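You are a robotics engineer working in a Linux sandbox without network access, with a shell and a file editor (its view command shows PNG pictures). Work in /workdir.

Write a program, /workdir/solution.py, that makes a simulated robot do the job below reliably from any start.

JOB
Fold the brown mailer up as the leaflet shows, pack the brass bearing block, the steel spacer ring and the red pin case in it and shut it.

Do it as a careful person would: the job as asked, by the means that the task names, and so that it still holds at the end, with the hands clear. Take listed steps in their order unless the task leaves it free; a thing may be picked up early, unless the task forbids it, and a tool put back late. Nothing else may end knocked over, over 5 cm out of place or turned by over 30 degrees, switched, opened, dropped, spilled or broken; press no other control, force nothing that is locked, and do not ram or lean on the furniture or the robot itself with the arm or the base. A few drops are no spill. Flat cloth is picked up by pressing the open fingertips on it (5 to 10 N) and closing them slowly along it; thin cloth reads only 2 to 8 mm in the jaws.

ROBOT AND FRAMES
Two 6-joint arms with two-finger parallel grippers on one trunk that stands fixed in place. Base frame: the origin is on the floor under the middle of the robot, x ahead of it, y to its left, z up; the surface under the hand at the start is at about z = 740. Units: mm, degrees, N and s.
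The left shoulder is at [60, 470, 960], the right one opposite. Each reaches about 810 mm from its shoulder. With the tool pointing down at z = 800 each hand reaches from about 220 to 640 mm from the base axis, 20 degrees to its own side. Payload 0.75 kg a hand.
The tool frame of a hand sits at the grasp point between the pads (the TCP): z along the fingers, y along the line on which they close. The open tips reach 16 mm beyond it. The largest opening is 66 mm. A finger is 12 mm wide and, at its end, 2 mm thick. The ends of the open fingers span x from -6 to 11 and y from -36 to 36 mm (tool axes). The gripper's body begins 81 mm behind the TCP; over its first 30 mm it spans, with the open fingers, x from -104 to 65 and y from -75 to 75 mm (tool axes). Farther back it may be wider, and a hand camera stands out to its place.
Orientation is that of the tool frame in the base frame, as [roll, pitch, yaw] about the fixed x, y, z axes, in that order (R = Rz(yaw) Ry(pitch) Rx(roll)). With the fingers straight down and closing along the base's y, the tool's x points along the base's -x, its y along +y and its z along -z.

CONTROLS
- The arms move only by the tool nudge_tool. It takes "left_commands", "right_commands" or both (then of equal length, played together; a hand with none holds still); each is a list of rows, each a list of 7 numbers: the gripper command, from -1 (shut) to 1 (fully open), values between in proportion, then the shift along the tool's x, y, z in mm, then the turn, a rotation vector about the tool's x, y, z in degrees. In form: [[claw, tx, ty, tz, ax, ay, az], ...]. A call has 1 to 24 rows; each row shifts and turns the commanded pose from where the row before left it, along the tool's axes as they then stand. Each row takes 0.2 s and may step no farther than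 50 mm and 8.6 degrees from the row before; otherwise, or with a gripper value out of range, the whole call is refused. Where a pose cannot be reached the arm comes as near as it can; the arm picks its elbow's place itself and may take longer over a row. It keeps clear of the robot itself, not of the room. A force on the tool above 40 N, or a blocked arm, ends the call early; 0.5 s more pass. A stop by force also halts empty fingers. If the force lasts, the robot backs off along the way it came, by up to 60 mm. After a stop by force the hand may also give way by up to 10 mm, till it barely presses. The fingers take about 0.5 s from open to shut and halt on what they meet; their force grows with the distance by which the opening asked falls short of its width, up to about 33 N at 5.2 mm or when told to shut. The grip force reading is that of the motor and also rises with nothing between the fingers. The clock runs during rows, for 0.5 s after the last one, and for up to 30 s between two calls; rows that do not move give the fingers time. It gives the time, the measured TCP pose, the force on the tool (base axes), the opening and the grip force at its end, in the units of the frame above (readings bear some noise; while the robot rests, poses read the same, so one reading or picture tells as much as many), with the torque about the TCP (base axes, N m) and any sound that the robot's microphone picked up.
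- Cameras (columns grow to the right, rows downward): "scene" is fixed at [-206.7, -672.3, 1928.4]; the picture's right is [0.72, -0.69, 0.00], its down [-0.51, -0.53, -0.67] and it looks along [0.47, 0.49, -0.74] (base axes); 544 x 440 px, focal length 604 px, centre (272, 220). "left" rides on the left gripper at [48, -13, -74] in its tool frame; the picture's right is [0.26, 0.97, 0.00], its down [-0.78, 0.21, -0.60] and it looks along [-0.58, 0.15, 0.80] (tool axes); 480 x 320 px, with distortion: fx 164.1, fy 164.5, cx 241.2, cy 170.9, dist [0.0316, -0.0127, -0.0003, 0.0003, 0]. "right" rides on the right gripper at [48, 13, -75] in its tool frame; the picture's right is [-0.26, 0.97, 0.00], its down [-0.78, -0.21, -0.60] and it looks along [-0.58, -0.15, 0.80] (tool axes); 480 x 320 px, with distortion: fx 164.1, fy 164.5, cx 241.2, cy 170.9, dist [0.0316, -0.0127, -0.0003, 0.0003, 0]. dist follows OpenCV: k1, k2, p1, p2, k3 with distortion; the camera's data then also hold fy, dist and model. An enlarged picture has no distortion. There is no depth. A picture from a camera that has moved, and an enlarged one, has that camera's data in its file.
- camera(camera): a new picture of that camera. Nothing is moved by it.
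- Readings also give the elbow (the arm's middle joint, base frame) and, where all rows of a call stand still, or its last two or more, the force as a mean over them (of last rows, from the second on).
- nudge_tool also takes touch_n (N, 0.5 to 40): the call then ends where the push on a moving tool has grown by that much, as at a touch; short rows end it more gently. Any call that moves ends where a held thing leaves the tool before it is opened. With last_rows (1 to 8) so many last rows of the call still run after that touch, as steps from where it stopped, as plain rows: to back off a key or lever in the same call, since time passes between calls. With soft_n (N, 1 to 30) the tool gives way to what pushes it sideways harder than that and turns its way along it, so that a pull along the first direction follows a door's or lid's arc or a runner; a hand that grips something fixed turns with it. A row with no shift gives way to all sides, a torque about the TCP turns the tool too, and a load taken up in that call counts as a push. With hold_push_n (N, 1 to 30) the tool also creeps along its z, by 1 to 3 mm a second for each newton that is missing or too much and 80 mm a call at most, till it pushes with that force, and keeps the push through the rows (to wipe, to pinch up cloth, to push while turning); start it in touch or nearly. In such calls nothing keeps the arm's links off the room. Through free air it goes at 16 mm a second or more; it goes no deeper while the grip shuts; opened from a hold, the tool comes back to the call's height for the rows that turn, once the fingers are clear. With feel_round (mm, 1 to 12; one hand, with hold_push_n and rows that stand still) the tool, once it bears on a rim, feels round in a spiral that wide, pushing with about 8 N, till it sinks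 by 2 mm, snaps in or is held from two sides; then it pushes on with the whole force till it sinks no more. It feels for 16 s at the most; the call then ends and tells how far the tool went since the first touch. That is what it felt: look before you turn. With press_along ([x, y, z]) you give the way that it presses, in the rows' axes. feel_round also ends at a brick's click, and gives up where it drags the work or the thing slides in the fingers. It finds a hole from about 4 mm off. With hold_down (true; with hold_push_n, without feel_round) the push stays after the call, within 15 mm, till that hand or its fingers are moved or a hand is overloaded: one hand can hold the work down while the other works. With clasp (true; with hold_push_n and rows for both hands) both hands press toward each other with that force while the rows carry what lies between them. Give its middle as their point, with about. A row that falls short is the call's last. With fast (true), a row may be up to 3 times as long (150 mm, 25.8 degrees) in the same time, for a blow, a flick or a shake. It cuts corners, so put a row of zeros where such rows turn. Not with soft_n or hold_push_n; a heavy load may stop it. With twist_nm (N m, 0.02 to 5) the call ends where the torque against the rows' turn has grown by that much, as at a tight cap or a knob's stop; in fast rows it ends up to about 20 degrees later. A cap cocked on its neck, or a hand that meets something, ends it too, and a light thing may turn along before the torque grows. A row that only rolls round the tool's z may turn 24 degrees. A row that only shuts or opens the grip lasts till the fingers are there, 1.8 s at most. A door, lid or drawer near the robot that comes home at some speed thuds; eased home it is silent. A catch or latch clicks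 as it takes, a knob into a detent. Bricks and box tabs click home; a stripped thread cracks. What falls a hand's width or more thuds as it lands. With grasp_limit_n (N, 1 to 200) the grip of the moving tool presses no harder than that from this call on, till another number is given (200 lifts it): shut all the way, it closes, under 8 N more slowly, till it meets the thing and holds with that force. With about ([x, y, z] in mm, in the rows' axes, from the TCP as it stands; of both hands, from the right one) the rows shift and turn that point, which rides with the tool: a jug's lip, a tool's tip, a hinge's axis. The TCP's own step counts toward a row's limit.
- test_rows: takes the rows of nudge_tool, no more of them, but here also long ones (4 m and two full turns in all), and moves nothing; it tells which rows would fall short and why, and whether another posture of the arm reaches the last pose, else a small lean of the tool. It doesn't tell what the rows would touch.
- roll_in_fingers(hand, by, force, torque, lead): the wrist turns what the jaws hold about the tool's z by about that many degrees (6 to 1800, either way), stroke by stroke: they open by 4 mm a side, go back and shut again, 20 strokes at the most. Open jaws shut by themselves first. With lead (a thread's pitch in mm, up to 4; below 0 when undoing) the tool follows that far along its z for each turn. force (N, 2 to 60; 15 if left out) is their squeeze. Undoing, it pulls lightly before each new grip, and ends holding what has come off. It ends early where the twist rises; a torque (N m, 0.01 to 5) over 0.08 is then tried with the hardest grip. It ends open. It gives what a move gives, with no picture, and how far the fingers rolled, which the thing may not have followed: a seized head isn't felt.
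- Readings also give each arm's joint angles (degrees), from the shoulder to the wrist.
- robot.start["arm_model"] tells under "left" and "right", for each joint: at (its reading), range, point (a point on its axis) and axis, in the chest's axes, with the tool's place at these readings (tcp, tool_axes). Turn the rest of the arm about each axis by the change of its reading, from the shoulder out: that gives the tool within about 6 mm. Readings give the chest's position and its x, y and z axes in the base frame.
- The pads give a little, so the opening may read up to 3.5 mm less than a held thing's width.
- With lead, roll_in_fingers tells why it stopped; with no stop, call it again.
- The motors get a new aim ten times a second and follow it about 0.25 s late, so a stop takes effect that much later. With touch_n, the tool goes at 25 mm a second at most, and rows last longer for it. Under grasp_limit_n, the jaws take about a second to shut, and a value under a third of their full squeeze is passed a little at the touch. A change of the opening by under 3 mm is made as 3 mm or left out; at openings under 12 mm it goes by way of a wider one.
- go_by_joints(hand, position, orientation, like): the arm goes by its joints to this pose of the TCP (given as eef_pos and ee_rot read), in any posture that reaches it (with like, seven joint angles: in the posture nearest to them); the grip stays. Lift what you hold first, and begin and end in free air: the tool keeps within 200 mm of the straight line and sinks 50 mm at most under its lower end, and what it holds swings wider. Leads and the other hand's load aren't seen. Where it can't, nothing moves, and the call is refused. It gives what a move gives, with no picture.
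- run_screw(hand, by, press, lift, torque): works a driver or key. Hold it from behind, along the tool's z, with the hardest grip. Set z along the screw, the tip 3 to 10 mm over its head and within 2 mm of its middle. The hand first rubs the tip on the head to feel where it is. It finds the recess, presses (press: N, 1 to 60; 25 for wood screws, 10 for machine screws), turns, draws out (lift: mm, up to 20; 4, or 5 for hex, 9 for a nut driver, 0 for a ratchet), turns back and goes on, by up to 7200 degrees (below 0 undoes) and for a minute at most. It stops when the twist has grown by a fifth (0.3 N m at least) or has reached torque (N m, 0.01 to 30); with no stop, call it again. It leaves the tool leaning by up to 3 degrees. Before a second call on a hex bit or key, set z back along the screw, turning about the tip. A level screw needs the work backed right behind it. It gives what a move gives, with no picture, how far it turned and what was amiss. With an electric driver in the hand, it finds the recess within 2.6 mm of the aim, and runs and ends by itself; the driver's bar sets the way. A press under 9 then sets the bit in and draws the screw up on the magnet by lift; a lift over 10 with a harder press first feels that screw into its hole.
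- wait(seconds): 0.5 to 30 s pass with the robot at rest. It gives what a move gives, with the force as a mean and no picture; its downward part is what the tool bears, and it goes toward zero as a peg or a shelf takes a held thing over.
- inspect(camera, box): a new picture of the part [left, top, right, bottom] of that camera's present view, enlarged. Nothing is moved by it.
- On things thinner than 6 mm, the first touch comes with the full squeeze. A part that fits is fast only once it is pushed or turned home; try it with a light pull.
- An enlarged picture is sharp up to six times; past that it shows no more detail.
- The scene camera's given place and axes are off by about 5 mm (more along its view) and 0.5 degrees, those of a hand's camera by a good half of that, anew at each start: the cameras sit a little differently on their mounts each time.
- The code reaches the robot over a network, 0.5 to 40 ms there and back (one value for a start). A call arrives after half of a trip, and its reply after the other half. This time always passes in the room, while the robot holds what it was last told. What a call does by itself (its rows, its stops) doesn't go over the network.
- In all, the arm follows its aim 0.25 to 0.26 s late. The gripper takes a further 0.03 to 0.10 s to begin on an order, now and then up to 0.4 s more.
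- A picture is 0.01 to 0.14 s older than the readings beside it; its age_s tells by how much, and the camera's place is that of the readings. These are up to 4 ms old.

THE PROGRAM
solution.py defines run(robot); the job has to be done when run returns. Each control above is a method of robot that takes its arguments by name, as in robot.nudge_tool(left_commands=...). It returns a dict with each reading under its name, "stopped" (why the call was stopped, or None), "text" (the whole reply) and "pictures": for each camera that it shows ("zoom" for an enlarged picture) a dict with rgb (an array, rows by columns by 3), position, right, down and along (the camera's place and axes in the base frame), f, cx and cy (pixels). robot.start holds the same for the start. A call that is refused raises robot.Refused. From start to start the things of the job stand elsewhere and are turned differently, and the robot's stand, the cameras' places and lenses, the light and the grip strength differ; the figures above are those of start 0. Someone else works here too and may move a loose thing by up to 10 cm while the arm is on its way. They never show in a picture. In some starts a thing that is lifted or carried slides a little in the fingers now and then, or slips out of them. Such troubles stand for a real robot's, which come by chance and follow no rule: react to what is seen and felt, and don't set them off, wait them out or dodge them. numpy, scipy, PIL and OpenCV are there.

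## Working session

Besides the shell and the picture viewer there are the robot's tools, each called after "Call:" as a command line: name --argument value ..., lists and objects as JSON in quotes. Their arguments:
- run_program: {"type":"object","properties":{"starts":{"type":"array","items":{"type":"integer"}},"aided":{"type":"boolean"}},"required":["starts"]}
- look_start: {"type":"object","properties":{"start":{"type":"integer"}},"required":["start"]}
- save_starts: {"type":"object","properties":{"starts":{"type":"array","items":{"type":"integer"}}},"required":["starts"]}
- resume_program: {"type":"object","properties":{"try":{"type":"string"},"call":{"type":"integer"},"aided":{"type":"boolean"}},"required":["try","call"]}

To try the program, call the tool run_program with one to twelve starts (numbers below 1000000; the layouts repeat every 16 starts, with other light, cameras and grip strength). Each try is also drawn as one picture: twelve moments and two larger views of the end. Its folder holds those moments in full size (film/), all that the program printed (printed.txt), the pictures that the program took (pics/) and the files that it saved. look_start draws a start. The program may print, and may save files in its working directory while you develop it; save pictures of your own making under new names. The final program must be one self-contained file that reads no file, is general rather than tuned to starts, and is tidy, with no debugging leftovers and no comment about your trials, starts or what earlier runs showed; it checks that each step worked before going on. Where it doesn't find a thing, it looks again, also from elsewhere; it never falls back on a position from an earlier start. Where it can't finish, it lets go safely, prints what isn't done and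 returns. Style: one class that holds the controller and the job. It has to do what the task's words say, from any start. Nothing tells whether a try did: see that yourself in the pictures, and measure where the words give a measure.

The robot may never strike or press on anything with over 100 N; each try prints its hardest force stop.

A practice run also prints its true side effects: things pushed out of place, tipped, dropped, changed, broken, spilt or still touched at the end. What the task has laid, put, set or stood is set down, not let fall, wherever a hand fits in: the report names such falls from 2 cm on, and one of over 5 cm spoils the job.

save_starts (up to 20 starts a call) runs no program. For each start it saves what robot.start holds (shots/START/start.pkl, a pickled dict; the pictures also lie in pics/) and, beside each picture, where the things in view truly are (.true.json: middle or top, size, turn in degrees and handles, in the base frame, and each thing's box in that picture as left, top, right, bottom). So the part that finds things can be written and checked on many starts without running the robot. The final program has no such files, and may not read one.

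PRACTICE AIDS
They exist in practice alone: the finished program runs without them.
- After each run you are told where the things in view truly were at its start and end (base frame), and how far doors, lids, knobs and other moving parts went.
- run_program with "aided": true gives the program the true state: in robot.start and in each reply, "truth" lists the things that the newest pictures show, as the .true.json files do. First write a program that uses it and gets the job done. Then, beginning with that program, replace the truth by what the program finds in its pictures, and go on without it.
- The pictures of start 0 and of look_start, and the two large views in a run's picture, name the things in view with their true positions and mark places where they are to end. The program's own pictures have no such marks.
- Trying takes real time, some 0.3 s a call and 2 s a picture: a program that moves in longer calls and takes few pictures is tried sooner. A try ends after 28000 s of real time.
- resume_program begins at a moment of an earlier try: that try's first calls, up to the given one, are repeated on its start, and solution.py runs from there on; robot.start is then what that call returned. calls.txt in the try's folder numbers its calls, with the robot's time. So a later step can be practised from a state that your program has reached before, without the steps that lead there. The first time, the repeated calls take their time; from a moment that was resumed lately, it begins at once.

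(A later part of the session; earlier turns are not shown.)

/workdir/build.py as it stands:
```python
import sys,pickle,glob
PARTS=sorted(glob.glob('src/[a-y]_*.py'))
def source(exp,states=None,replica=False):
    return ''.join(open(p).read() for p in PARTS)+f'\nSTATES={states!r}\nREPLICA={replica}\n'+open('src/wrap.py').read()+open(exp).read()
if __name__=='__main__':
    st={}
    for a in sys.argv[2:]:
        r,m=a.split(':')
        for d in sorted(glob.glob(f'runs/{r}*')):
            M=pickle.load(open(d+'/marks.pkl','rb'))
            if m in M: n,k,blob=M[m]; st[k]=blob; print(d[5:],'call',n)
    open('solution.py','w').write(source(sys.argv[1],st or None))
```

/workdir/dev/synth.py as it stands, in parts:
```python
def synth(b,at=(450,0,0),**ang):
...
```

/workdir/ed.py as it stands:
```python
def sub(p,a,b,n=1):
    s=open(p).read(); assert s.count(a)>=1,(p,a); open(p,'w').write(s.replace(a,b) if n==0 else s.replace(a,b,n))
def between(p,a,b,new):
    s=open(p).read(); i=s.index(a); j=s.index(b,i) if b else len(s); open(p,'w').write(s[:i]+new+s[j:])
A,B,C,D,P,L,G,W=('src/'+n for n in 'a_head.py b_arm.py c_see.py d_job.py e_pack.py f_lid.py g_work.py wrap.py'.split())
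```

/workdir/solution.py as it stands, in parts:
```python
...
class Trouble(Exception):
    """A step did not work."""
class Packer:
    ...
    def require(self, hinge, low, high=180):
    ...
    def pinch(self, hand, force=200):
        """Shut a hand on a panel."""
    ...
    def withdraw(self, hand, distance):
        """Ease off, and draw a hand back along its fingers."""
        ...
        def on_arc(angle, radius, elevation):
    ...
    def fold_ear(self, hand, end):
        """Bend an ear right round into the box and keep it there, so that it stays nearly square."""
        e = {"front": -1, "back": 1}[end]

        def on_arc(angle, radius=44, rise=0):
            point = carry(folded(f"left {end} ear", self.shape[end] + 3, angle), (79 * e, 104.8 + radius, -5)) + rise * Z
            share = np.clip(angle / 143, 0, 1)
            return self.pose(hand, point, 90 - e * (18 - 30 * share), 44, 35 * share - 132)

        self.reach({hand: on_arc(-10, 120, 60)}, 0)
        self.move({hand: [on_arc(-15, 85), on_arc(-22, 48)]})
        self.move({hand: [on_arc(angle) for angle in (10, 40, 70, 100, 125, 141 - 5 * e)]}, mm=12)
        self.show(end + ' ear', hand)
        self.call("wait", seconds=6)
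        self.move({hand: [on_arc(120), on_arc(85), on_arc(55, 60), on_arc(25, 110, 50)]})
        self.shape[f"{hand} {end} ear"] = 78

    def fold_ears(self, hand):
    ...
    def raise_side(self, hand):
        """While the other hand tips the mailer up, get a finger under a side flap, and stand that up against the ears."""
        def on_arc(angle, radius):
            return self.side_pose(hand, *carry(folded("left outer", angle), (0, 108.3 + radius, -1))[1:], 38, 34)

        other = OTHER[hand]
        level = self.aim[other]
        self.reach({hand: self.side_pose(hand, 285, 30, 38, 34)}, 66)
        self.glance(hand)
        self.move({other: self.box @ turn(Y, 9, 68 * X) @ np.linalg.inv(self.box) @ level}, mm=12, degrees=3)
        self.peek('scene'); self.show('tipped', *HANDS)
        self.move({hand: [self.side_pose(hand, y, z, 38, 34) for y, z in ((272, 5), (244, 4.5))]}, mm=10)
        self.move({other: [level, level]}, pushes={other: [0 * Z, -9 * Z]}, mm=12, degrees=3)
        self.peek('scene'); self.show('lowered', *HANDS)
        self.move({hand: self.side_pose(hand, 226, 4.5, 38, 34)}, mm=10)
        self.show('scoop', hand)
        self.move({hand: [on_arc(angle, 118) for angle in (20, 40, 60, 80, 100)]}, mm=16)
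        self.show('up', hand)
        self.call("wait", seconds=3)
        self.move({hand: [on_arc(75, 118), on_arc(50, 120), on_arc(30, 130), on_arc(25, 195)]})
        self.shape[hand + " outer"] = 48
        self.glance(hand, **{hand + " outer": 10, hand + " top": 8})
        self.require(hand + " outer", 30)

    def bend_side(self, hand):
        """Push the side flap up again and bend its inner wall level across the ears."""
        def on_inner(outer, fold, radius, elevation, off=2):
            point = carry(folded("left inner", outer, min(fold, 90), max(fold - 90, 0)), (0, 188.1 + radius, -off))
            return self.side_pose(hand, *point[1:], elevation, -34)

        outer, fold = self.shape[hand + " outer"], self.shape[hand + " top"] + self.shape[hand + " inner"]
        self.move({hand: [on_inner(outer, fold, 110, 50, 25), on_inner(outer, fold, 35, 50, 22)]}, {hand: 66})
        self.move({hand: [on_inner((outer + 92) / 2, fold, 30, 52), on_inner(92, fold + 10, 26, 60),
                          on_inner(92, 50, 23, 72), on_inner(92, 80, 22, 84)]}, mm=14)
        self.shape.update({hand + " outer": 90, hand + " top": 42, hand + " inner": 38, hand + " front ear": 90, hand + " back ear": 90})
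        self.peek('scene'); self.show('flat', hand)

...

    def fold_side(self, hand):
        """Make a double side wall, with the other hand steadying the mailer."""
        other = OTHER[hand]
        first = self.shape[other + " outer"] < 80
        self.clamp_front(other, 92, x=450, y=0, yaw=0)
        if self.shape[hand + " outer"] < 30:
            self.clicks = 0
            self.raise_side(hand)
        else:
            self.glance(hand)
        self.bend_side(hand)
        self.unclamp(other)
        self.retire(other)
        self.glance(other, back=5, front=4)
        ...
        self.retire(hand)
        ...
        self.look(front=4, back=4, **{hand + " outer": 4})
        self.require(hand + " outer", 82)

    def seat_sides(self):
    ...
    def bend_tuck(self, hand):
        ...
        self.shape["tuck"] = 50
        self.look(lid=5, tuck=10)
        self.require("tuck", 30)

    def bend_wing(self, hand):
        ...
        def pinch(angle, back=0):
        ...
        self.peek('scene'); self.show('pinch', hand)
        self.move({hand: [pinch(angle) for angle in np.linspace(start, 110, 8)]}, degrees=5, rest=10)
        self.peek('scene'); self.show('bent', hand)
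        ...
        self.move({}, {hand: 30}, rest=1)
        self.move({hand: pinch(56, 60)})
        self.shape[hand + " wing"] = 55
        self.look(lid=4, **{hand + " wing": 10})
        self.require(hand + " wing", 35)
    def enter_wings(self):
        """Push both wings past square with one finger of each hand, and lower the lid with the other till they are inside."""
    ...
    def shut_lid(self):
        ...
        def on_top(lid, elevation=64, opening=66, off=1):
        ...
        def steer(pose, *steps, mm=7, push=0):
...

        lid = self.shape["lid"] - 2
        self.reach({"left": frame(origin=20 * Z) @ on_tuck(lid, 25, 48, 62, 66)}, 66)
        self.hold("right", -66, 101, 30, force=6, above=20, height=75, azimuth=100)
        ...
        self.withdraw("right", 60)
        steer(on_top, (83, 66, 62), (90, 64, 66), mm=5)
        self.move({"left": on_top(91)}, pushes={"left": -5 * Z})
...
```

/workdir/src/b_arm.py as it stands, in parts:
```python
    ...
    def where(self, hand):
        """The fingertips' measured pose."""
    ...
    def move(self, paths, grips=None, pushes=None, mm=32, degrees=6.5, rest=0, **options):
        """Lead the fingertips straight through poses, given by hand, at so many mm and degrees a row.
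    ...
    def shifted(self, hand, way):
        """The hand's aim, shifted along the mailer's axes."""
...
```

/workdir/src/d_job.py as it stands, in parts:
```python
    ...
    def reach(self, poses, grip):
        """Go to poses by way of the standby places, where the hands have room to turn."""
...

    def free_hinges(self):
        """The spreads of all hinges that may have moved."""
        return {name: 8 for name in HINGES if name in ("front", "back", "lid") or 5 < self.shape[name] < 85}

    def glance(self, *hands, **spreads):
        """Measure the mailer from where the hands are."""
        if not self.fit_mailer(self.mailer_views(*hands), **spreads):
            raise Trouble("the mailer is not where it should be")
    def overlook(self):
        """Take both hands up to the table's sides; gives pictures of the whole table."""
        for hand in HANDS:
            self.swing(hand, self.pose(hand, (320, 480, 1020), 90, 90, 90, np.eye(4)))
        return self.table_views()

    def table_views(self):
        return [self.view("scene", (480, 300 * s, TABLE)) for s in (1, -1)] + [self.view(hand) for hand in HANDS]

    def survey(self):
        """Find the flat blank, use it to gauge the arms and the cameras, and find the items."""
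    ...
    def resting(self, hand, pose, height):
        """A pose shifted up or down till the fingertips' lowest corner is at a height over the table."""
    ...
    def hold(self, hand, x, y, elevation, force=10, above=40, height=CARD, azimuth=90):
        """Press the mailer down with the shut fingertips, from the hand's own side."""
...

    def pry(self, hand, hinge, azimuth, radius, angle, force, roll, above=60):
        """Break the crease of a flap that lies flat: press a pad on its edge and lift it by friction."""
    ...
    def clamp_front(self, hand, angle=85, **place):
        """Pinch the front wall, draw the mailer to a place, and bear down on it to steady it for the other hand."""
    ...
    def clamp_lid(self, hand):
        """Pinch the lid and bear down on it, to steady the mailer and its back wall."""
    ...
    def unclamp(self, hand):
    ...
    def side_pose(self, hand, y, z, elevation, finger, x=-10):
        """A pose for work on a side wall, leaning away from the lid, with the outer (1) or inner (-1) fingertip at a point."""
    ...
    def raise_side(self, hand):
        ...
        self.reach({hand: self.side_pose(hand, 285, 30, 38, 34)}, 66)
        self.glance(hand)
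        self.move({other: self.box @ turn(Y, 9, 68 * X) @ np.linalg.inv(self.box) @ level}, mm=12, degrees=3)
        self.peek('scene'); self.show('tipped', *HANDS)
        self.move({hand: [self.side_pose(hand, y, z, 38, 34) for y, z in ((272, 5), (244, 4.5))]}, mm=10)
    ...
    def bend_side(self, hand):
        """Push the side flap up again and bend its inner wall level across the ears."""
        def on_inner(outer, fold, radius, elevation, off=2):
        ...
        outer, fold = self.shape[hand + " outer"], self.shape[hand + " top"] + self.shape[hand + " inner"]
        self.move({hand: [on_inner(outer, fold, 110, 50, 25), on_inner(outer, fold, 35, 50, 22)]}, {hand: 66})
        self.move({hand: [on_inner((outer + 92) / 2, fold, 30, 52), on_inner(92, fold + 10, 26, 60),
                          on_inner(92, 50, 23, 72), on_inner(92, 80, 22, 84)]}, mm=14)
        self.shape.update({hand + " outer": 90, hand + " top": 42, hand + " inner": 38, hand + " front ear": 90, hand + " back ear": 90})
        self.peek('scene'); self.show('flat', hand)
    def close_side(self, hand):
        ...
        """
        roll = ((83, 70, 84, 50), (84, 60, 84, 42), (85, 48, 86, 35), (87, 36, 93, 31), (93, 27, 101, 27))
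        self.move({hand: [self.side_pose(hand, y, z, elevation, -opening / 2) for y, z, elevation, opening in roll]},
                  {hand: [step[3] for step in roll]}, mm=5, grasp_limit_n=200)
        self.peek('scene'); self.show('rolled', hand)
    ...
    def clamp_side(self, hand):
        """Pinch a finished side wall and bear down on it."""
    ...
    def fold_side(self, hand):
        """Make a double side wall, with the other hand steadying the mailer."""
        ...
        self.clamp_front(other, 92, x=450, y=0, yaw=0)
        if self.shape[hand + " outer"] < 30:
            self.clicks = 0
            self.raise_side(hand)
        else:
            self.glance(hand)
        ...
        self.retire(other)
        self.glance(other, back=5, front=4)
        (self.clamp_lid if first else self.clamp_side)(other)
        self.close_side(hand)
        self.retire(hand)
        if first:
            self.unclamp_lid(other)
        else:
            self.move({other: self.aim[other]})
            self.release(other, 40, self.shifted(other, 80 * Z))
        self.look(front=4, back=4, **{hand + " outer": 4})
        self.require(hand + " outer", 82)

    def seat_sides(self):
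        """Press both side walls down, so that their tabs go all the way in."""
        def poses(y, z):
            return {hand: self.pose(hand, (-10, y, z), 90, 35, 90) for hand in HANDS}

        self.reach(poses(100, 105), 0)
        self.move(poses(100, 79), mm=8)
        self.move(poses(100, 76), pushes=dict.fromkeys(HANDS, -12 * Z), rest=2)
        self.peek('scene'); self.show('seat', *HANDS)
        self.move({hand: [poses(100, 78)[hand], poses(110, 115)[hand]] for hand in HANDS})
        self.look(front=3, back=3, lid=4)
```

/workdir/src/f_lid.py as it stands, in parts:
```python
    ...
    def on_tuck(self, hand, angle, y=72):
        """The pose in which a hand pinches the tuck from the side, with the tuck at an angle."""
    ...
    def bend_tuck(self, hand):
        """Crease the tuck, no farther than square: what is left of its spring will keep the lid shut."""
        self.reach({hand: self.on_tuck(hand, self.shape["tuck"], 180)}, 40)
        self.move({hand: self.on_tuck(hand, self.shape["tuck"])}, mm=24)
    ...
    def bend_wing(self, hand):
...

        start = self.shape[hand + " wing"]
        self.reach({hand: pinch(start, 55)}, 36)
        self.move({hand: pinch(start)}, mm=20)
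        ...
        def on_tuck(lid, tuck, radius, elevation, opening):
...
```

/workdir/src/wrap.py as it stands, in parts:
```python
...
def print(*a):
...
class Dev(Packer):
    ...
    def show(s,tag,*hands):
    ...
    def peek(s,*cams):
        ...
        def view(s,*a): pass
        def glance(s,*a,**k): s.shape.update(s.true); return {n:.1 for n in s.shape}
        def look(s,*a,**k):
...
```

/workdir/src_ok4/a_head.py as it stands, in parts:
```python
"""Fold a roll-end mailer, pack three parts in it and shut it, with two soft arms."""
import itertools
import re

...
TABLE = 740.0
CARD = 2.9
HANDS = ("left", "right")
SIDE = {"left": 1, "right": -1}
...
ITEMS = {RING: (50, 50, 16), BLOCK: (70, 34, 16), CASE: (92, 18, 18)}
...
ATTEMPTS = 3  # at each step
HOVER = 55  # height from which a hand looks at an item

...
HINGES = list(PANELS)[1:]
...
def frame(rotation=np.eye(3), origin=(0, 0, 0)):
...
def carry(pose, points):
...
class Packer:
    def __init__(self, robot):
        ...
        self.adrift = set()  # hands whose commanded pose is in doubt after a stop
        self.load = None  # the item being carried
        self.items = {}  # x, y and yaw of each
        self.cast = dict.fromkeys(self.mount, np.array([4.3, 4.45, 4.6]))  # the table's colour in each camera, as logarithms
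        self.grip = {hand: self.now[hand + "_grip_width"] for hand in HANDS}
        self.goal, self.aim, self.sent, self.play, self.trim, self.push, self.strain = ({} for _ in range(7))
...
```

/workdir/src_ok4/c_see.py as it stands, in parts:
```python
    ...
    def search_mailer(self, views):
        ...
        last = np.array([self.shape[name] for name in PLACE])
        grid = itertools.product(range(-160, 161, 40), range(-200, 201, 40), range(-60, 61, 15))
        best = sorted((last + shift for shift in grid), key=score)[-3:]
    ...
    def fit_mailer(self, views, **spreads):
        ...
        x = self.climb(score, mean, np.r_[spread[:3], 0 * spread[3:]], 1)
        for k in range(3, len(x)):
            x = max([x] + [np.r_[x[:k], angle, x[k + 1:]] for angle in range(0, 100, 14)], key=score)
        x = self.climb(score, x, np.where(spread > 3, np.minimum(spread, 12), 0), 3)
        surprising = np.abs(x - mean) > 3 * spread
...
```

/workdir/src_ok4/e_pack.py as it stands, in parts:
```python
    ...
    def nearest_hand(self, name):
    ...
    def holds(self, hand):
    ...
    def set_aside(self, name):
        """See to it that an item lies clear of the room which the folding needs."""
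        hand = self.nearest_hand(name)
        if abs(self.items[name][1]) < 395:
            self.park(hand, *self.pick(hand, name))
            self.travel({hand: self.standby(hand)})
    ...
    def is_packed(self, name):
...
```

```bash
cd /workdir; cat dev/x8.py dev/synth.py rs2.py; ls st | head -40; grep -n "Could\|TROUBLE" runs/059_start36/log.txt | head; grep -n -A3 "seat" runs/059_start*/log.txt | grep seat | cut -c1-220
```

```text
def synth(b,at=(450,0,0),**ang):
    import mujoco
    S=b.robot
    b.retire(*HANDS)
    j=S.m.joint('floor').qposadr[0]; S.d.qpos[j:j+7]=[at[0]/1000,at[1]/1000,.7415,np.cos(np.radians(at[2]/2)),0,0,np.sin(np.radians(at[2]/2))]; S.d.qvel[:]=0
    S.d.qpos[S.hq]=0; S.rest[:]=0; S.top[:]=0
    for n,a in ang.items():
        i=S.H.index(n); S.d.qpos[S.hq[i]]=S.rest[i]=np.radians(a); S.top[i]=np.radians(a/.6)
    S.crease(); mujoco.mj_forward(S.m,S.d); b.call('wait',seconds=1); b.shape.update(b.true)
def experiment(b):
    synth(b,F=84,B=71,lfe=78,lbe=76,rfe=78,rbe=76,lw=8)
    b.require=lambda *a:None; b.VERB=1
    call=b.call
    def c2(c,**a):
        n=sum(b.robot.latched.values()); r=call(c,**a); b.clicks+=sum(b.robot.latched.values())-n; return r
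    b.call=c2
    for h in HANDS:
        try: b.fold_side(h)
        except Trouble as e: print(e); break
def synth(b,at=(450,0,0),**ang):
    import mujoco
    S=b.robot
    b.retire(*HANDS)
    j=S.m.joint('floor').qposadr[0]; S.d.qpos[j:j+7]=[at[0]/1000,at[1]/1000,.7415,np.cos(np.radians(at[2]/2)),0,0,np.sin(np.radians(at[2]/2))]; S.d.qvel[:]=0
    S.d.qpos[S.hq]=0; S.rest[:]=0; S.top[:]=0
    for n,a in ang.items():
        i=S.H.index(n); S.d.qpos[S.hq[i]]=S.rest[i]=np.radians(a); S.top[i]=np.radians(a/.6)
    S.crease(); mujoco.mj_forward(S.m,S.d); b.call('wait',seconds=1); b.shape.update(b.true)
"""dev: replica with saved stage states.  rs2.py exp.py [from-mark] [simparams] [filmparams]"""
import sys,time,warnings,pickle,os; warnings.filterwarnings('ignore')
from sim import *
from build import source
KEYS=('top','rest','latched','cmd','qc','gc','aim','gaim','off','ncall','t0')
def save(S,b,name):
    st=np.zeros(mujoco.mj_stateSize(S.m,mujoco.mjtState.mjSTATE_INTEGRATION)); mujoco.mj_getState(S.m,S.d,st,mujoco.mjtState.mjSTATE_INTEGRATION)
    os.makedirs('st',exist_ok=True)
    pickle.dump((st,{k:getattr(S,k) for k in KEYS},S.m.actuator_forcerange.copy(),{k:v for k,v in b.__dict__.items() if k not in('robot',)}),open(f'st/{name}.pkl','wb'))
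def runsim(exp,mark='',start=0,seed=0,keep=True,**par):
    g={}; exec(compile(source(exp,None,True),'src','exec'),g); S=Sim(start,seed,**par); t=time.time()
    Dev=g['Dev']; b=Dev(S); m0=Dev.mark
    if mark:
        st,k,fr,d=pickle.load(open(f'st/{mark}.pkl','rb')); mujoco.mj_setState(S.m,S.d,st,mujoco.mjtState.mjSTATE_INTEGRATION); S.__dict__.update(k); S.m.actuator_forcerange[:]=fr; b.__dict__.update(d); S.crease(); mujoco.mj_forward(S.m,S.d)
    else: b.survey()
    def mk(s,n):
        m0(s,n)
        if keep: save(S,s,n)
    Dev.mark=mk
    try: g['experiment'](b)
    except Exception:
        import traceback; print(traceback.format_exc()[-500:])
    print('sim',round(b.now['time']),'real',round(time.time()-t,1)); return S,b
if __name__=='__main__':
    a=sys.argv+['']*3
    kw=dict(at=(285,0,0),brk=.6)|eval('dict(%s)'%a[3]); fk=eval('dict(%s)'%a[4])
    S,b=runsim(a[1],a[2],**kw)
    if fk: S.film('pics/f.png',**fk)
1.pkl
2.pkl
3.pkl
4.pkl
5.pkl
6.pkl
B.pkl
D.pkl
E.pkl
F.pkl
G.pkl
H.pkl
I.pkl
K.pkl
74:Could not fold the right side wall: the mailer is not where it should be
75:TROUBLE 10 @ ['fold_side:1116', 'glance:730']
86:Could not fold the right side wall: a move was stopped: stopped in row 4 (right hand): the force on the tool passed its limit at 40 N (the readings are from after the stop); the commanded pose is now the measured one
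87:TROUBLE 10 @ ['fold_side:1118', 'close_side:1080', 'move:285']
104:Could not fold the right side wall: the right tabs did not click home
105:TROUBLE 10 @ ['fold_side:1118', 'close_side:1091']
runs/059_start10/log.txt:83:440 seat      l[-9 99 76] e[1.2 -0.6 -0.1] f[4 -4 18] g0 r[-8 -98 74] e[2.3 1.8 -2.2] f[3 3 17] g0 box(3,3,0) lT89 lI90 rT85 rI94
runs/059_start13/log.txt:82:417 seat      l[-9 99 74] e[1.3 -0.5 -1.8] f[4 -4 15] g0 r[-8 -99 76] e[2.3 1. -0.2] f[3 3 19] g0 box(-1,1,0) B89 lT86 lI94 rT88 rI92
runs/059_start17/log.txt:93:495 seat      l[-12 97 75] e[-1.6 -2.9 -1.5] f[2 -2 20] g0 r[-10 -95 75] e[-0.4 4.6 -0.9] f[0 2 18] g0 box(1,-4,-1) lT88 lI92 rT90 rI89
runs/059_start18/log.txt:81:423 seat      l[-10 98 76] e[-0.4 -1.6 -0.5] f[2 -4 17] g0 r[-13 -98 74] e[-2.9 1.9 -1.7] f[1 1 18] g0 box(-2,-1,-1) B89 lT85 lI94 rT83 rI96
runs/059_start19/log.txt:83:423 seat      l[-9 99 75] e[1.4 -0.7 -0.7] f[0 -2 17] g0 r[-9 -100  77] e[1.1 -0.2 1.4] f[0 1 21] g0 box(-1,6,0) lT86 lI94 rT94 rI86
runs/059_start27/log.txt:81:417 seat      l[-12 98 73] e[-1.7 -2.4 -2.9] f[2 -2 18] g0 r[-8 -99 78] e[2.1 1.3 1.9] f[3 2 20] g0 box(-1,4,1) B89 lT95 lI86 rT92 rI87
runs/059_start30/log.txt:81:422 seat      l[-12 97 76] e[-2.1 -2.5 -0.4] f[-1 -2 20] g0 r[-12 -100  75] e[-2.  0.4 -0.5] f[6 5 16] g0 box(1,2,-0) B89 lT85 lI94 rT83 rI96
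runs/059_start36/log.txt:107:Not done: fold the right side wall, seat the side walls, pack the steel spacer ring, pack the red pin case, pack the brass bearing block, bend the tuck, bend the left wing, bend the right win
runs/059_start44/log.txt:91:471 seat      l[-10 99 76] e[0.4 -1. -0.4] f[-1 -2 20] g0 r[-10 -99 75] e[0.1 1.4 -1. ] f[5 4 18] g0 box(0,1,0) B89 lT89 lI90 rT85 rI95
runs/059_start47/log.txt:81:414 seat      l[-10 99 74] e[0.4 -1.4 -2.4] f[5 -3 16] g0 r[-14 -97 75] e[-3.7 2.7 -0.8] f[5 4 18] g0 box(5,-2,0) B89 lT91 lI89 rT91 rI88
runs/059_start5/log.txt:87:456 seat      l[-10 98 75] e[0.4 -1.7 -1.3] f[4 -2 20] g0 r[-11 -96 75] e[-0.8 3.9 -0.6] f[6 5 19] g0 box(-2,-0,0) lT94 lI87 rT88 rI91
runs/059_start7/log.txt:45:Not done: raise the front wall, fold the right ears in, fold the left ears in, fold the left side wall, fold the right side wall, seat the side walls, pack the steel spacer ring, pack the red p
```

```bash
cd /workdir; sed -n 60,106p runs/059_start36/log.txt | cut -c1-200; grep -n "def film" -A22 sim.py; grep -n "pad\|finger" sim.py | head -20
```

```text
337 back      l[-9 98 34] e[0.9 -6.1 7.3] f[5 -8 -1] g8 box(1,-4,-0) lT65 lI115
   NOTE 338 heard click, click
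339 sheared   l[-11 101 33] e[-0.7 -12.4  6. ] f[-7 9 13] g16 box(-0,-4,1) lT80 lI100
352 fit 0.00 x 451(-1) y -12(-3) yaw -1(+0) F 91(+3) B 90(-1) lO 89(-0)
MARK 9 353 t 539.5
361 clamp     l[-62 53 52] e[2.2 1.2 -3.1] f[5 -4 14] g2 box(3,5,0) F90 lid1
366 fit 0.00 x 452(-1) y 1(-4) yaw -1(-1)
368 tipped    l[-56 49 74] e[0.7 -0.5 -1.6] f[-8 7 1] g2 r[-14 -265  55] e[-0.1 0.6 -1.1] f[1 0 3] g66 box(1,2,1) tilt10 
371 lowered   l[-67 51 52] e[-0.  0.7 -3.3] f[0 0 12] g2 r[-14 -223  31] e[0.4 0.5 -0.3] f[-5 -2 4] g66 box(-1,4,1) rO4 rT2 rI2
372 scoop     r[-7 -218  29] e[7. -12.8 -2.2] f[-6 -5 4] g66 box(-0,6,2) 
373 up        r[-12 -73 145] e[3.5 -3.8 0.5] f[-7 -8 2] g66 box(-0,6,2) rfe90 rbe90 rO90 rT10 rI9
377 fit 0.05 x 453(+1) y 4(-3) yaw 0(-1) rO 48(+1) rT 1(+0~2)
380 flat      r[-3 -115  83] e[5.7 -3.4 4.4] f[-3 -6 6] g66 box(-1,3,1) B88 rT66 rI12
387 fit 0.23 x 451(-1) y 7(-3) yaw 1(+0) B 36(-51~3) F 92(+2)
Could not fold the right side wall: the mailer is not where it should be
TROUBLE 10 @ ['fold_side:1116', 'glance:730']
388 all       l[4 275 200] e[0.2 -1.8 0.2] f[9 -2 -1] g66 r[-3 -116  83] e[4.9 -0.7 4.5] f[-3 -5 4] g66 box(1,3,-0) F90 B88 lfe90 lbe90 lw9 lO90 lT80 lI99 rfe90 rbe90 rO90 rT66 rI10
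399 fit 0.07 x 450(-0) y 76(-3) yaw -8(+0) F 92(+2) B 88(+1) lid -0(-1) lw 7(-2) rT 5(-32~6) rI 6(+4~6)
407 clamp     l[-64 51 53] e[0.3 -0.7 -2.2] f[3 -3 12] g2 box(2,4,0) rfe87 rbe85 rO50 rT38 rI2
409 fit 0.09 x 451(-1) y 1(-3) yaw 0(+0)
412 flat      r[-8 -111  79] e[0.5 0.3 0.2] f[-6 -7 1] g66 box(1,3,-0) rO61 rT40
419 fit 0.02 x 452(-1) y 6(-3) yaw 0(+0) B 88(+1) F 93(+3)
STOPPED stopped in row 10 (right hand): the held thing left the tool; the commanded pose is now the measured one
STOPPED stopped in row 5 (right hand): the held thing left the tool; the commanded pose is now the measured one
429 rolled    r[4 -91 78] e[15.3 15.3 48.7] f[-3 0 29] g27 box(8,6,2) rfe90 rbe89 rO88 rT62 rI-27
STOPPED stopped in row 4 (right hand): the force on the tool passed its limit at 40 N (the readings are from after the stop); the commanded pose is now the me
Could not fold the right side wall: a move was stopped: stopped in row 4 (right hand): the force on the tool passed its limit at 40 N (the readings are from after the stop); the commanded pose is now 
TROUBLE 10 @ ['fold_side:1118', 'close_side:1080', 'move:285']
431 all       l[-4 108 41] e[0. 0. 0.] f[-1 2 1] g8 r[7 -99 83] e[0. 0. 0.] f[-1 -1 3] g3 box(10,8,2) F90 B88 lfe90 lbe90 lw9 lO90 lT81 lI100 rfe90 rbe90 rO90 rT41 rI-30
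447 fit 0.12 x 470(-1) y 41(-3) yaw -9(-0) F 86(-4) B 88(-0) lid 0(+0) lw 9(+0) rT 9(-28~6) rI 3(+17~6)
455 clamp     l[-65 53 52] e[-0.4 0.8 -3.4] f[4 -3 12] g2 box(2,4,0) rfe87 rbe85 rO50 rT37 rI-14
457 fit 0.10 x 451(-1) y 1(-3) yaw 0(+0)
460 flat      r[-10 -110  78] e[-1.4 1.6 -0.7] f[-5 -6 3] g66 box(1,3,-0) rfe84 rbe79 rO24
467 fit 0.02 x 451(-1) y 2(-3) yaw -0(-0) B 88(-0) F 93(+3)
475 rolled    r[-11 -106  30] e[-0.2 0.7 0.3] f[-6 -9 2] g27 box(2,1,0) 
477 squeezed  r[-7 -109  32] e[3. -0.8 5. ] f[-10 -15  9] g5 box(4,4,1) rfe86
479 back      r[-7 -105  29] e[2.9 -0.5 1.5] f[10 10 -6] g2 box(4,5,1) rfe89 rO26
481 sheared   r[-8 -115  28] e[2.4 -2.4 0.9] f[-10 -15 11] g9 box(4,5,1) rfe81 rO7
483 back      r[-8 -104  28] e[2.3 0.1 1. ] f[7 10 -6] g2 box(3,4,0) rfe90 rO21
485 sheared   r[-8 -115  27] e[2. -2.3 0.2] f[-9 -14 12] g9 box(3,4,0) rfe81 rO8
487 back      r[-8 -104  27] e[2.3 -0.3 0.2] f[7 11 -7] g2 box(3,4,0) rfe90 rO20
489 sheared   r[-8 -116  27] e[2.5 -2.9 -0.3] f[-9 -15 12] g9 box(3,5,1) rfe80 rO7
491 back      r[-8 -103  27] e[1.6 0.5 0.3] f[8 10 -6] g2 box(3,4,0) rfe90 rO19
493 sheared   r[-7 -116  27] e[2.8 -2.6 -0.2] f[-9 -15 11] g9 box(3,5,0) rfe80 rO7
Could not fold the right side wall: the right tabs did not click home
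TROUBLE 10 @ ['fold_side:1118', 'close_side:1091']
494 all       l[-9 105 41] e[0.5 2.4 -0.2] f[1 2 17] g8 r[-7 -116  27] e[2.8 -2.6 -0.2] f[-9 -15 11] g9 box(3,5,0) F91 B88 lfe90 lbe90 lw9 lO90 lT81 lI99 rfe80 rbe78 rO7 rT36 rI-15
199:    def film(s,path,calls=None,n=12,cols=4,ends=False,**kw):
200-        F=[f for f in s.frames if calls is None or calls[0]<=f[0]<=calls[1]]
201-        if ends: F=[f for i,f in enumerate(F) if i==len(F)-1 or F[i+1][0]!=f[0]]
202-        F=[F[int(round(i))] for i in np.linspace(0,len(F)-1,min(n,len(F)))]
203-        ims=[s.draw(f,**kw) for f in F]; ims+=[ims[0]*0]*(-len(ims)%cols)
204-        cv2.imwrite(path,np.vstack([np.hstack(ims[i:i+cols]) for i in range(0,len(ims),cols)])[...,::-1])
```

```bash
cd /workdir; for s in 10 13 17 27 44 5; do awk '/MARK 10/{p=1} p&&/fit/' runs/059_start$s/log.txt | awk '{printf "%s %s %s | ", $5,$7,$9} END{print ""}' | sed 's/([^)]*)//g'; done; ls runs/059_start36/*.pkl; grep -n "hold(" src/*.py
```

```text
457 6 1 | 457 5 -2 | 458 5 -2 | 459 6 -2 | 447 7 -1 | 448 8 -1 | 447 7 -1 | 
456 4 3 | 463 4 2 | 464 3 2 | 466 3 2 | 452 3 2 | 454 1 1 | 464 -6 -5 | 
453 1 0 | 464 1 -1 | 465 -1 0 | 467 -1 -0 | 452 -1 0 | 453 -2 2 | 453 -1 0 | 
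456 -4 0 | 467 -3 -1 | 466 -4 -0 | 468 -4 -1 | 455 -5 -1 | 456 -5 -1 | 457 -5 -1 | 
456 -0 1 | 467 -1 -1 | 467 -0 -1 | 467 0 -1 | 454 1 -1 | 455 1 -1 | 455 1 -1 | 
456 4 1 | 466 5 -0 | 466 5 1 | 466 6 1 | 452 6 -0 | 454 5 -0 | 462 1 -5 | 
runs/059_start36/fit387.pkl
runs/059_start36/marks.pkl
src/d_job.py:87:    def hold(self, hand, x, y, elevation, force=10, above=40, height=CARD, azimuth=90):
src/d_job.py:188:            self.hold("right", 215, 5, 60, force=12, above=70)
src/d_job.py:192:        self.hold("right", -10, 87, 44, above=30)
src/d_job.py:256:            self.hold("right", -25, 77, 44)
src/d_job.py:262:        self.hold("right", 28, 91, 44, force=11)
src/f_lid.py:92:        self.hold("right", -66, 101, 30, force=6, above=20, height=75, azimuth=100)
```

```bash
cd /workdir; cp -r src src_ok5; cat > /tmp/e1.py <<'EOF'
from ed import *
# fit: global search only for loose hinges, two passes
sub(C,'''        for k in range(3, len(x)):
            x = max([x] + [np.r_[x[:k], angle, x[k + 1:]] for angle in range(0, 100, 14)], key=score)
''','''        for k in 2 * [k for k in range(3, len(x)) if spread[k] >= LOOSE]:
            x = max([x] + [np.r_[x[:k], angle, x[k + 1:]] for angle in range(0, 100, 14)], key=score)
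''')
sub(A,'''HOVER = 55 ''','''LOOSE = 8  # a hinge whose angle is known no better than this is searched for all the way round
HOVER = 55 ''')
sub(C,"range(-60, 61, 15))","range(-90, 91, 15))")
between(D,"    def free_hinges(self):","    def glance(",'''    def free_hinges(self):
        """The spreads of all hinges that may have moved."""
        free = {"front", "back", "lid"} | {name for name in HINGES if 5 < self.shape[name] < 85}
        free |= {hand + " outer" for hand in HANDS if hand + " top" in free}
        return {name: LOOSE for name in HINGES if name in free}

''')
between(D,"    def hold(self","    def pry(",'''    def hold(self, hand, x, y, elevation, force, above=40, height=CARD, azimuth=90):
        """Press the mailer down with the shut fingertips, from the hand's own side."""
        self.grip[hand] = 0
        pose = self.pose(hand, (x, y, 0), azimuth, elevation, 90)
        self.reach({hand: self.resting(hand, pose, height + above)}, 0)
        self.move({hand: self.resting(hand, pose, height + 8)})
        self.move({hand: self.resting(hand, pose, height - 0.5)}, mm=5)
        self.bear_down(force, hand)

    def bear_down(self, force, *hands):
        """Sink till the fingers rest on something, and press on it."""
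        for _ in range(4):
            spots = {hand: frame(origin=(self.where(hand) - self.aim[hand])[2, 3] * Z) @ self.aim[hand] for hand in hands}
            self.move(spots, pushes=dict.fromkeys(hands, -force * Z))
            if max((spots[hand] - self.where(hand))[2, 3] for hand in hands) < 0.15 * force:
                return

''')
sub(D,'self.hold("right", -10, 87, 44, above=30)','self.hold("right", -10, 87, 44, force=9, above=30)')
sub(D,'self.hold("right", -25, 77, 44)','self.hold("right", -25, 77, 44, force=6)')
sub(D,'self.hold("right", 28, 91, 44, force=11)','self.hold("right", 28, 91, 44, force=9)')
sub(D,'''        self.glance(other, back=5, front=4)
        (self.clamp_lid if first else self.clamp_side)(other)
''','''        if first:
            self.glance(other, back=5, front=4)
            self.clamp_lid(other)
        else:
            self.glance(other)
            self.clamp_side(other)
''')
between(D,"    def seat_sides(self):",None,'''    def seat_sides(self):
        """Press both side walls down with the backs of the fingers, so that their tabs go all the way in."""
        def poses(y, z):
            return {hand: self.pose(hand, (-10, y, z), 90, 35, 90) for hand in HANDS}

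        self.reach(poses(88, 105), 0)
        self.move(poses(88, 76), mm=8)
        self.bear_down(11, *HANDS)
        self.peek('scene'); self.show('seat', *HANDS)
        self.move({hand: [poses(88, 77)[hand], poses(98, 115)[hand]] for hand in HANDS})
        self.look(front=3, back=3, lid=4)

    def put_straight(self):
        """Draw the folded mailer back to its place, if it has strayed."""
        if max(abs(self.shape["x"] - 455) / 25, abs(self.shape["y"]) / 40, abs(self.shape["yaw"]) / 12) > 1:
            hand = "left" if self.shape["y"] > 0 else "right"
            before = self.box
            packed = [name for name in ITEMS if self.is_packed(name)]
            self.clamp_front(hand, 90, x=450, y=0, yaw=0)
            self.unclamp(hand)
            self.look()
            for name in packed:
                self.items[name][:2] = carry(self.box @ np.linalg.inv(before), (*self.items[name][:2], TABLE))[:2]
''')
EOF
PYTHONPATH=. python3 /tmp/e1.py
```

```text
(no output)
```

```bash
cd /workdir; cat > /tmp/e1.py <<'EOF'
from ed import *
sub(D,'''            before = self.box
            packed = [name for name in ITEMS if self.is_packed(name)]
''','')
sub(D,'''            for name in packed:
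                self.items[name][:2] = carry(self.box @ np.linalg.inv(before), (*self.items[name][:2], TABLE))[:2]
''','')
sub(P,'''            return
        hand = self.nearest_hand(name)
        s = SIDE[hand]''','''            return
        self.put_straight()
        hand = self.nearest_hand(name)
        s = SIDE[hand]''')
sub(L,'''        self.reach({hand: self.on_tuck(hand, self.shape["tuck"], 180)}, 40)''','''        self.put_straight()
        self.reach({hand: self.on_tuck(hand, self.shape["tuck"], 180)}, 40)''')
sub(L,'''        start = self.shape[hand + " wing"]
''','''        self.put_straight()
        start = self.shape[hand + " wing"]
''')
sub(G,'''        self.load = None
        for hand in HANDS:
            width = self.now[hand + "_grip_width"]
''','''        for hand in HANDS:
            if self.load and self.holds(hand) and self.grip[hand] == 0:
                with contextlib.suppress(Trouble):
                    self.move({hand: self.shifted(hand, (TABLE + 5 - self.aim[hand][2, 3]) * Z)}, touch_n=20)
        self.load = None
        for hand in HANDS:
            width = self.now[hand + "_grip_width"]
''')
sub(A,"import itertools\n","import contextlib\nimport itertools\n")
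EOF
PYTHONPATH=. python3 /tmp/e1.py
cat > dev/x9.py <<'EOF'
exec(open('dev/synth.py').read())
import os
def experiment(b):
    o,t,i=eval(os.environ['ST'])
    synth(b,F=86,B=76,lfe=82,lbe=80,rfe=78,rbe=76,lw=8,lO=o,lT=t,lI=i)
    b.require=lambda *a:None; b.VERB=1; b.show('all')
    call=b.call
    def c2(c,**a):
        n=sum(b.robot.latched.values()); r=call(c,**a); b.clicks+=sum(b.robot.latched.values())-n; return r
    b.call=c2
    try: b.fold_side('left')
    except Trouble as e: print(e)
EOF
(ST=50,38,2 python3 rs2.py dev/x9.py 4 "keep=False" > /tmp/o1 &  ST=52,50,55 python3 rs2.py dev/x9.py 4 "keep=False" "n=12,cols=4,ends=True" > /tmp/o2; wait); cut -c1-170 /tmp/o1 /tmp/o2
```

```text
 13 all       box(0,0,0) F85 B73 lfe84 lbe80 lw8 lO50 lT38 lI2 rfe78 rbe76
 21 clamp     r[-65 -53 52] e[-0.5 -1.1 -3.6] f[3 4 12] g3 box(-0,-0,0) F92 lfe89
 23 flat      l[-7 106 85] e[1.5 -5.8 6.7] f[-9 11 7] g66 box(-0,-0,0) lbe102 lO90 lT58 lI18
 35 lid       r[61 -81 146] e[1.7 -0.7 -3.2] f[17 6 -2] g3 box(-1,-0,-0) F88 B90 lid4 lbe89 lw5 lT67 lI15
   HIT 36 fold_side:1130>close_side:1085>perform:301>c2:1607 ('left_bracket', 'lid') 4.3
 36 rolled    l[-10 104 33] e[1.3 -2.3 3.9] f[-12 16  7] g27 box(-1,-0,-1) lw8 lT102 lI66
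   HIT 37 fold_side:1130>close_side:1088>perform:301>c2:1607 ('left_bracket', 'lw') 1.8
 37 squeezed  l[-11 102 35] e[-1.1 -6.4 7.6] f[-14 19 10] g16 box(0,-6,1) lT90 lI90 rw2
sim 80 real 8.9
 13 all       box(0,-0,0) F85 B73 lfe84 lbe80 lw8 lO52 lT50 lI55 rfe78 rbe76
 21 clamp     r[-65 -53 52] e[-0.5 -0.9 -3.3] f[3 4 12] g3 box(-0,0,0) F92 lfe89
 23 flat      l[-8 106 83] e[0.1 -5.7 4.6] f[-9 11 6] g66 box(-0,-0,0) lbe97 lO64 lT48 lI60
 35 lid       r[60 -81 146] e[1.3 -0.9 -3.1] f[16 6 -2] g3 box(0,0,-0) F87 B92 lid2 lfe86 lbe89 lO57 lT55
STOPPED force 40 in row 9
a move was stopped: force 40 in row 9
sim 59 real 5.6
```

```bash
cd /workdir; cat > /tmp/e1.py <<'EOF'
from ed import *
between(D,'''        self.move({hand: [on_inner(outer, fold, 110, 50, 25)''','''        self.shape.update({hand + " outer": 90, hand + " top": 42''','''        if fold < 65:
            self.move({hand: [on_inner(outer, fold, 110, 50, 25), on_inner(outer, fold, 35, 50, 22)]}, {hand: 66})
            self.move({hand: [on_inner((outer + 92) / 2, fold, 30, 52), on_inner(92, fold + 10, 26, 60),
                              on_inner(92, 50, 23, 72), on_inner(92, 80, 22, 84)]}, mm=14)
        else:  # creased that far, the inner wall gives no leverage: the outer finger has to stand the flap up
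            path = ((150, 40, 38, 66), (125, 52, 42, 66), (112, 58, 48, 62), (112, 59, 62, 50), (113, 60, 74, 40))
            self.move({hand: self.side_pose(hand, 215, 35, 38, 33)}, {hand: 66})
            self.move({hand: [self.side_pose(hand, y, z, elevation, opening / 2) for y, z, elevation, opening in path]},
                      {hand: [step[3] for step in path]}, mm=14)
''')
sub(D,'''        roll = ((83, 70, 84, 50), (84, 60, 84, 42), (85, 48, 86, 35), (87, 36, 93, 31), (93, 27, 101, 27))
''','''        roll = ((83, 70, 84, 50), (84, 60, 84, 42), (85, 48, 86, 35), (87, 36, 93, 31), (93, 27, 101, 27))
        roll = [step for step in roll if step[3] < self.grip[hand]]
''')
sub(D,'''        else:
            self.glance(hand)
        self.bend_side(hand)''','''        else:
            self.reach({hand: self.side_pose(hand, 240, 90, 45, 33)}, 66)
            self.glance(hand)
        self.bend_side(hand)''')
sub(D,'''        if self.shape[hand + " outer"] < 30:
            self.clicks = 0
''','''        self.clicks = 0
        if self.shape[hand + " outer"] < 30:
''')
EOF
PYTHONPATH=. python3 /tmp/e1.py
(ST=50,36,34 python3 rs2.py dev/x9.py 4 "keep=False" > /tmp/o1 &  ST=52,50,55 python3 rs2.py dev/x9.py 4 "keep=False" "n=12,cols=4,ends=True" > /tmp/o2; wait); cut -c1-170 /tmp/o1 /tmp/o2
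```

```text
 13 all       box(-0,0,0) F85 B73 lfe84 lbe80 lw8 lO50 lT36 lI34 rfe78 rbe76
 21 clamp     r[-65 -53 52] e[-0.4 -1.1 -3.5] f[3 4 12] g3 box(-0,-0,0) F92 lfe89
 26 flat      l[-13 90 70] e[-0.5 -3.7 4.8] f[-11 13  8] g40 box(-1,-0,0) lbe94 lO91 lI67
 38 lid       r[61 -81 146] e[1.9 -0.8 -3.2] f[17 6 -2] g3 box(-0,-0,-0) F88 B90 lid4 lbe89 lw4 lO89 lT53 lI56
   HIT 39 fold_side:1138>close_side:1092>perform:301>c2:1615 ('left_bracket', 'lid') 2.4
 39 rolled    l[-11 105 31] e[-0.4 -1.7 1.2] f[-11 16  5] g27 box(-0,-0,-0) lw8 lO91 lT100 lI70
   HIT 40 fold_side:1138>close_side:1095>perform:301>c2:1615 ('left_bracket', 'lw') 1.3
 40 squeezed  l[-12 102 33] e[-2.4 -6.3 6.5] f[-14 20 10] g16 box(1,-6,1) lT90 lI90 rw2
sim 82 real 9.6
 13 all       box(0,-0,0) F85 B73 lfe84 lbe80 lw8 lO52 lT50 lI55 rfe78 rbe76
 21 clamp     r[-65 -53 52] e[-0.5 -0.9 -3.3] f[3 4 12] g3 box(-0,0,0) F92 lfe89
 26 flat      l[-13 89 72] e[-0.5 -4.5 7.1] f[-12 14  9] g40 box(-1,-1,0) lbe106 lO91 lT35 lI64
 38 lid       r[61 -81 146] e[2. -1.3 -3.1] f[17 6 -2] g3 box(-1,-0,-0) F88 B90 lid4 lbe89 lw3 lO86 lT52
   HIT 39 fold_side:1138>close_side:1092>perform:301>c2:1615 ('left_bracket', 'lid') 2.5
 39 rolled    l[-11 105 30] e[-0.1 -1.3 0.8] f[-11 16  5] g27 box(-1,-1,-0) lw8 lO90 lT77 lI94
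   HIT 40 fold_side:1138>close_side:1095>perform:301>c2:1615 ('left_bracket', 'lw') 1.3
 40 squeezed  l[-12 102 33] e[-2.5 -6.4 6.5] f[-14 20 10] g16 box(1,-6,1) lT90 lI90 rw2
sim 82 real 9.6
```

```bash
cd /workdir; cat > /tmp/e1.py <<'EOF'
from ed import *
# note the hinge before bending it, so that a later look measures it
sub(D,'''        self.move({hand: [on_arc(-15, 85), on_arc(-22, 48)]})
''','''        self.move({hand: [on_arc(-15, 85), on_arc(-22, 48)]})
        self.shape[f"{hand} {end} ear"] = 78
''')
sub(D,'''on_arc(25, 110, 50)]})
        self.shape[f"{hand} {end} ear"] = 78
''','''on_arc(25, 110, 50)]})
''')
sub(D,'''        self.show('scoop', hand)
''','''        self.show('scoop', hand)
        self.shape[hand + " outer"] = 48
''')
sub(D,'''on_arc(25, 195)]})
        self.shape[hand + " outer"] = 48
''','''on_arc(25, 195)]})
''')
sub(D,'''        if fold < 65:
''','''        self.shape.update({hand + " outer": 90, hand + " top": 42, hand + " inner": 38})
        if fold < 65:
''')
sub(D,'''        self.shape.update({hand + " outer": 90, hand + " top": 42, hand + " inner": 38, hand + " front ear": 90, hand + " back ear": 90})
''','''        self.shape.update({hand + " front ear": 90, hand + " back ear": 90})
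''')
sub(D,'''        first = self.shape[other + " outer"] < 80
''','''        first = not self.is_latched(other)
        if self.is_latched(hand):
            return
''')
sub(D,'''        self.require(hand + " outer", 82)
''','''        if self.shape[hand + " outer"] < 82:
            self.shape.update({hand + " top": 50, hand + " inner": 55})
            raise Trouble(f"the {hand} side wall has sprung open")
''')
sub(D,'''    def fold_side(self, hand):''','''    def is_latched(self, hand):
        return self.shape[hand + " top"] == self.shape[hand + " inner"] == 90

    def fold_side(self, hand):''')
between(L,"        self.put_straight()\n        self.reach({hand: self.on_tuck(hand, self.shape","        self.look(lid=5, tuck=10)",'''        self.put_straight()
        start = self.shape["tuck"]
        self.reach({hand: self.on_tuck(hand, start, 180)}, 40)
        self.move({hand: self.on_tuck(hand, start)}, mm=24)
        self.pinch(hand)
        self.peek('scene'); self.show('pinch', hand)
        self.shape["tuck"] = 50
        self.move({hand: [self.on_tuck(hand, angle) for angle in np.linspace(start, 108, 6)]}, rest=5)
        self.peek('scene'); self.show('bent', hand)
        self.move({hand: [self.on_tuck(hand, angle) for angle in (90, 70, 52)]})
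        self.move({}, {hand: 40}, rest=1)
        self.move({hand: self.on_tuck(hand, 52, 180)})
''')
sub(L,'''        self.move({hand: [pinch(angle) for angle in np.linspace(start, 110, 8)]}''','''        self.shape[hand + " wing"] = 55
        self.move({hand: [pinch(angle) for angle in np.linspace(start, 110, 8)]}''')
sub(L,'''        self.move({hand: pinch(56, 60)})
        self.shape[hand + " wing"] = 55
''','''        self.move({hand: pinch(56, 60)})
''')
between(L,'''        lid = self.shape["lid"] - 2
''','''        steer(on_top, (83, 66, 62)''','''        if self.shape["lid"] < 28:
            self.enter_wings()
        lid = self.shape["lid"] - 2
        if lid < 65:
            self.reach({"left": frame(origin=20 * Z) @ on_tuck(lid, 25, 48, 62, 66)}, 66)
            self.hold("right", -66, 101, 30, force=6, above=20, height=75, azimuth=100)
            self.peek('scene'); self.show('hold', 'right')
            steer(on_tuck, (lid, 30, 48, 64, 66), (lid, 62, 49, 68, 66), ((lid + 44) / 2, 78, 50, 70, 66),
                  (45, 95, 52, 68, 66), (46, 114, 52, 64, 60))
            self.glance("right")
            steer(on_tuck, (46, 117, 52, 64, 60), (53, 117, 47, 57, 52), (60, 116, 43, 50, 48), (68, 112, 36, 46, 46), push=2)
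            steer(on_top, (73, 56, 46), (77, 66, 54), mm=3)
            self.withdraw("right", 60)
        else:  # only the tuck, inside the front wall, can keep the lid this low
            self.reach({"left": on_top(min(lid, 83), off=50)}, 66)
''')
EOF
PYTHONPATH=. python3 /tmp/e1.py; python3 final.py && sed -n '/def shut_lid/,/self.require("lid", 85)/p' solution.py | tail -28
```

```text
1464 lines
            return fingers(carry(folded("lid", 90, lid), (240, 15, -off)), -1, elevation, opening)

        def steer(pose, *steps, mm=7, push=0):
            self.move({"left": [pose(*step) for step in steps]}, {"left": [step[-1] for step in steps]}, {"left": push * X}, mm=mm)
            if (self.where("left") - self.aim["left"])[2, 3] > 16:
                raise Trouble("the tuck has landed on the front wall")

        if self.shape["lid"] < 28:
            self.enter_wings()
        lid = self.shape["lid"] - 2
        if lid < 65:
            self.reach({"left": frame(origin=20 * Z) @ on_tuck(lid, 25, 48, 62, 66)}, 66)
            self.hold("right", -66, 101, 30, force=6, above=20, height=75, azimuth=100)
            steer(on_tuck, (lid, 30, 48, 64, 66), (lid, 62, 49, 68, 66), ((lid + 44) / 2, 78, 50, 70, 66),
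                  (45, 95, 52, 68, 66), (46, 114, 52, 64, 60))
            self.glance("right")
            steer(on_tuck, (46, 117, 52, 64, 60), (53, 117, 47, 57, 52), (60, 116, 43, 50, 48), (68, 112, 36, 46, 46), push=2)
            steer(on_top, (73, 56, 46), (77, 66, 54), mm=3)
            self.withdraw("right", 60)
        else:  # only the tuck, inside the front wall, can keep the lid this low
            self.reach({"left": on_top(min(lid, 83), off=50)}, 66)
        steer(on_top, (83, 66, 62), (90, 64, 66), mm=5)
        self.move({"left": on_top(91)}, pushes={"left": -5 * Z})
        self.call("wait", seconds=10)
        self.move({"left": [on_top(90), on_top(90, off=70)]})
        self.shape.update(lid=88, tuck=92)
        self.look(lid=30, tuck=10)
        self.require("lid", 85)
```

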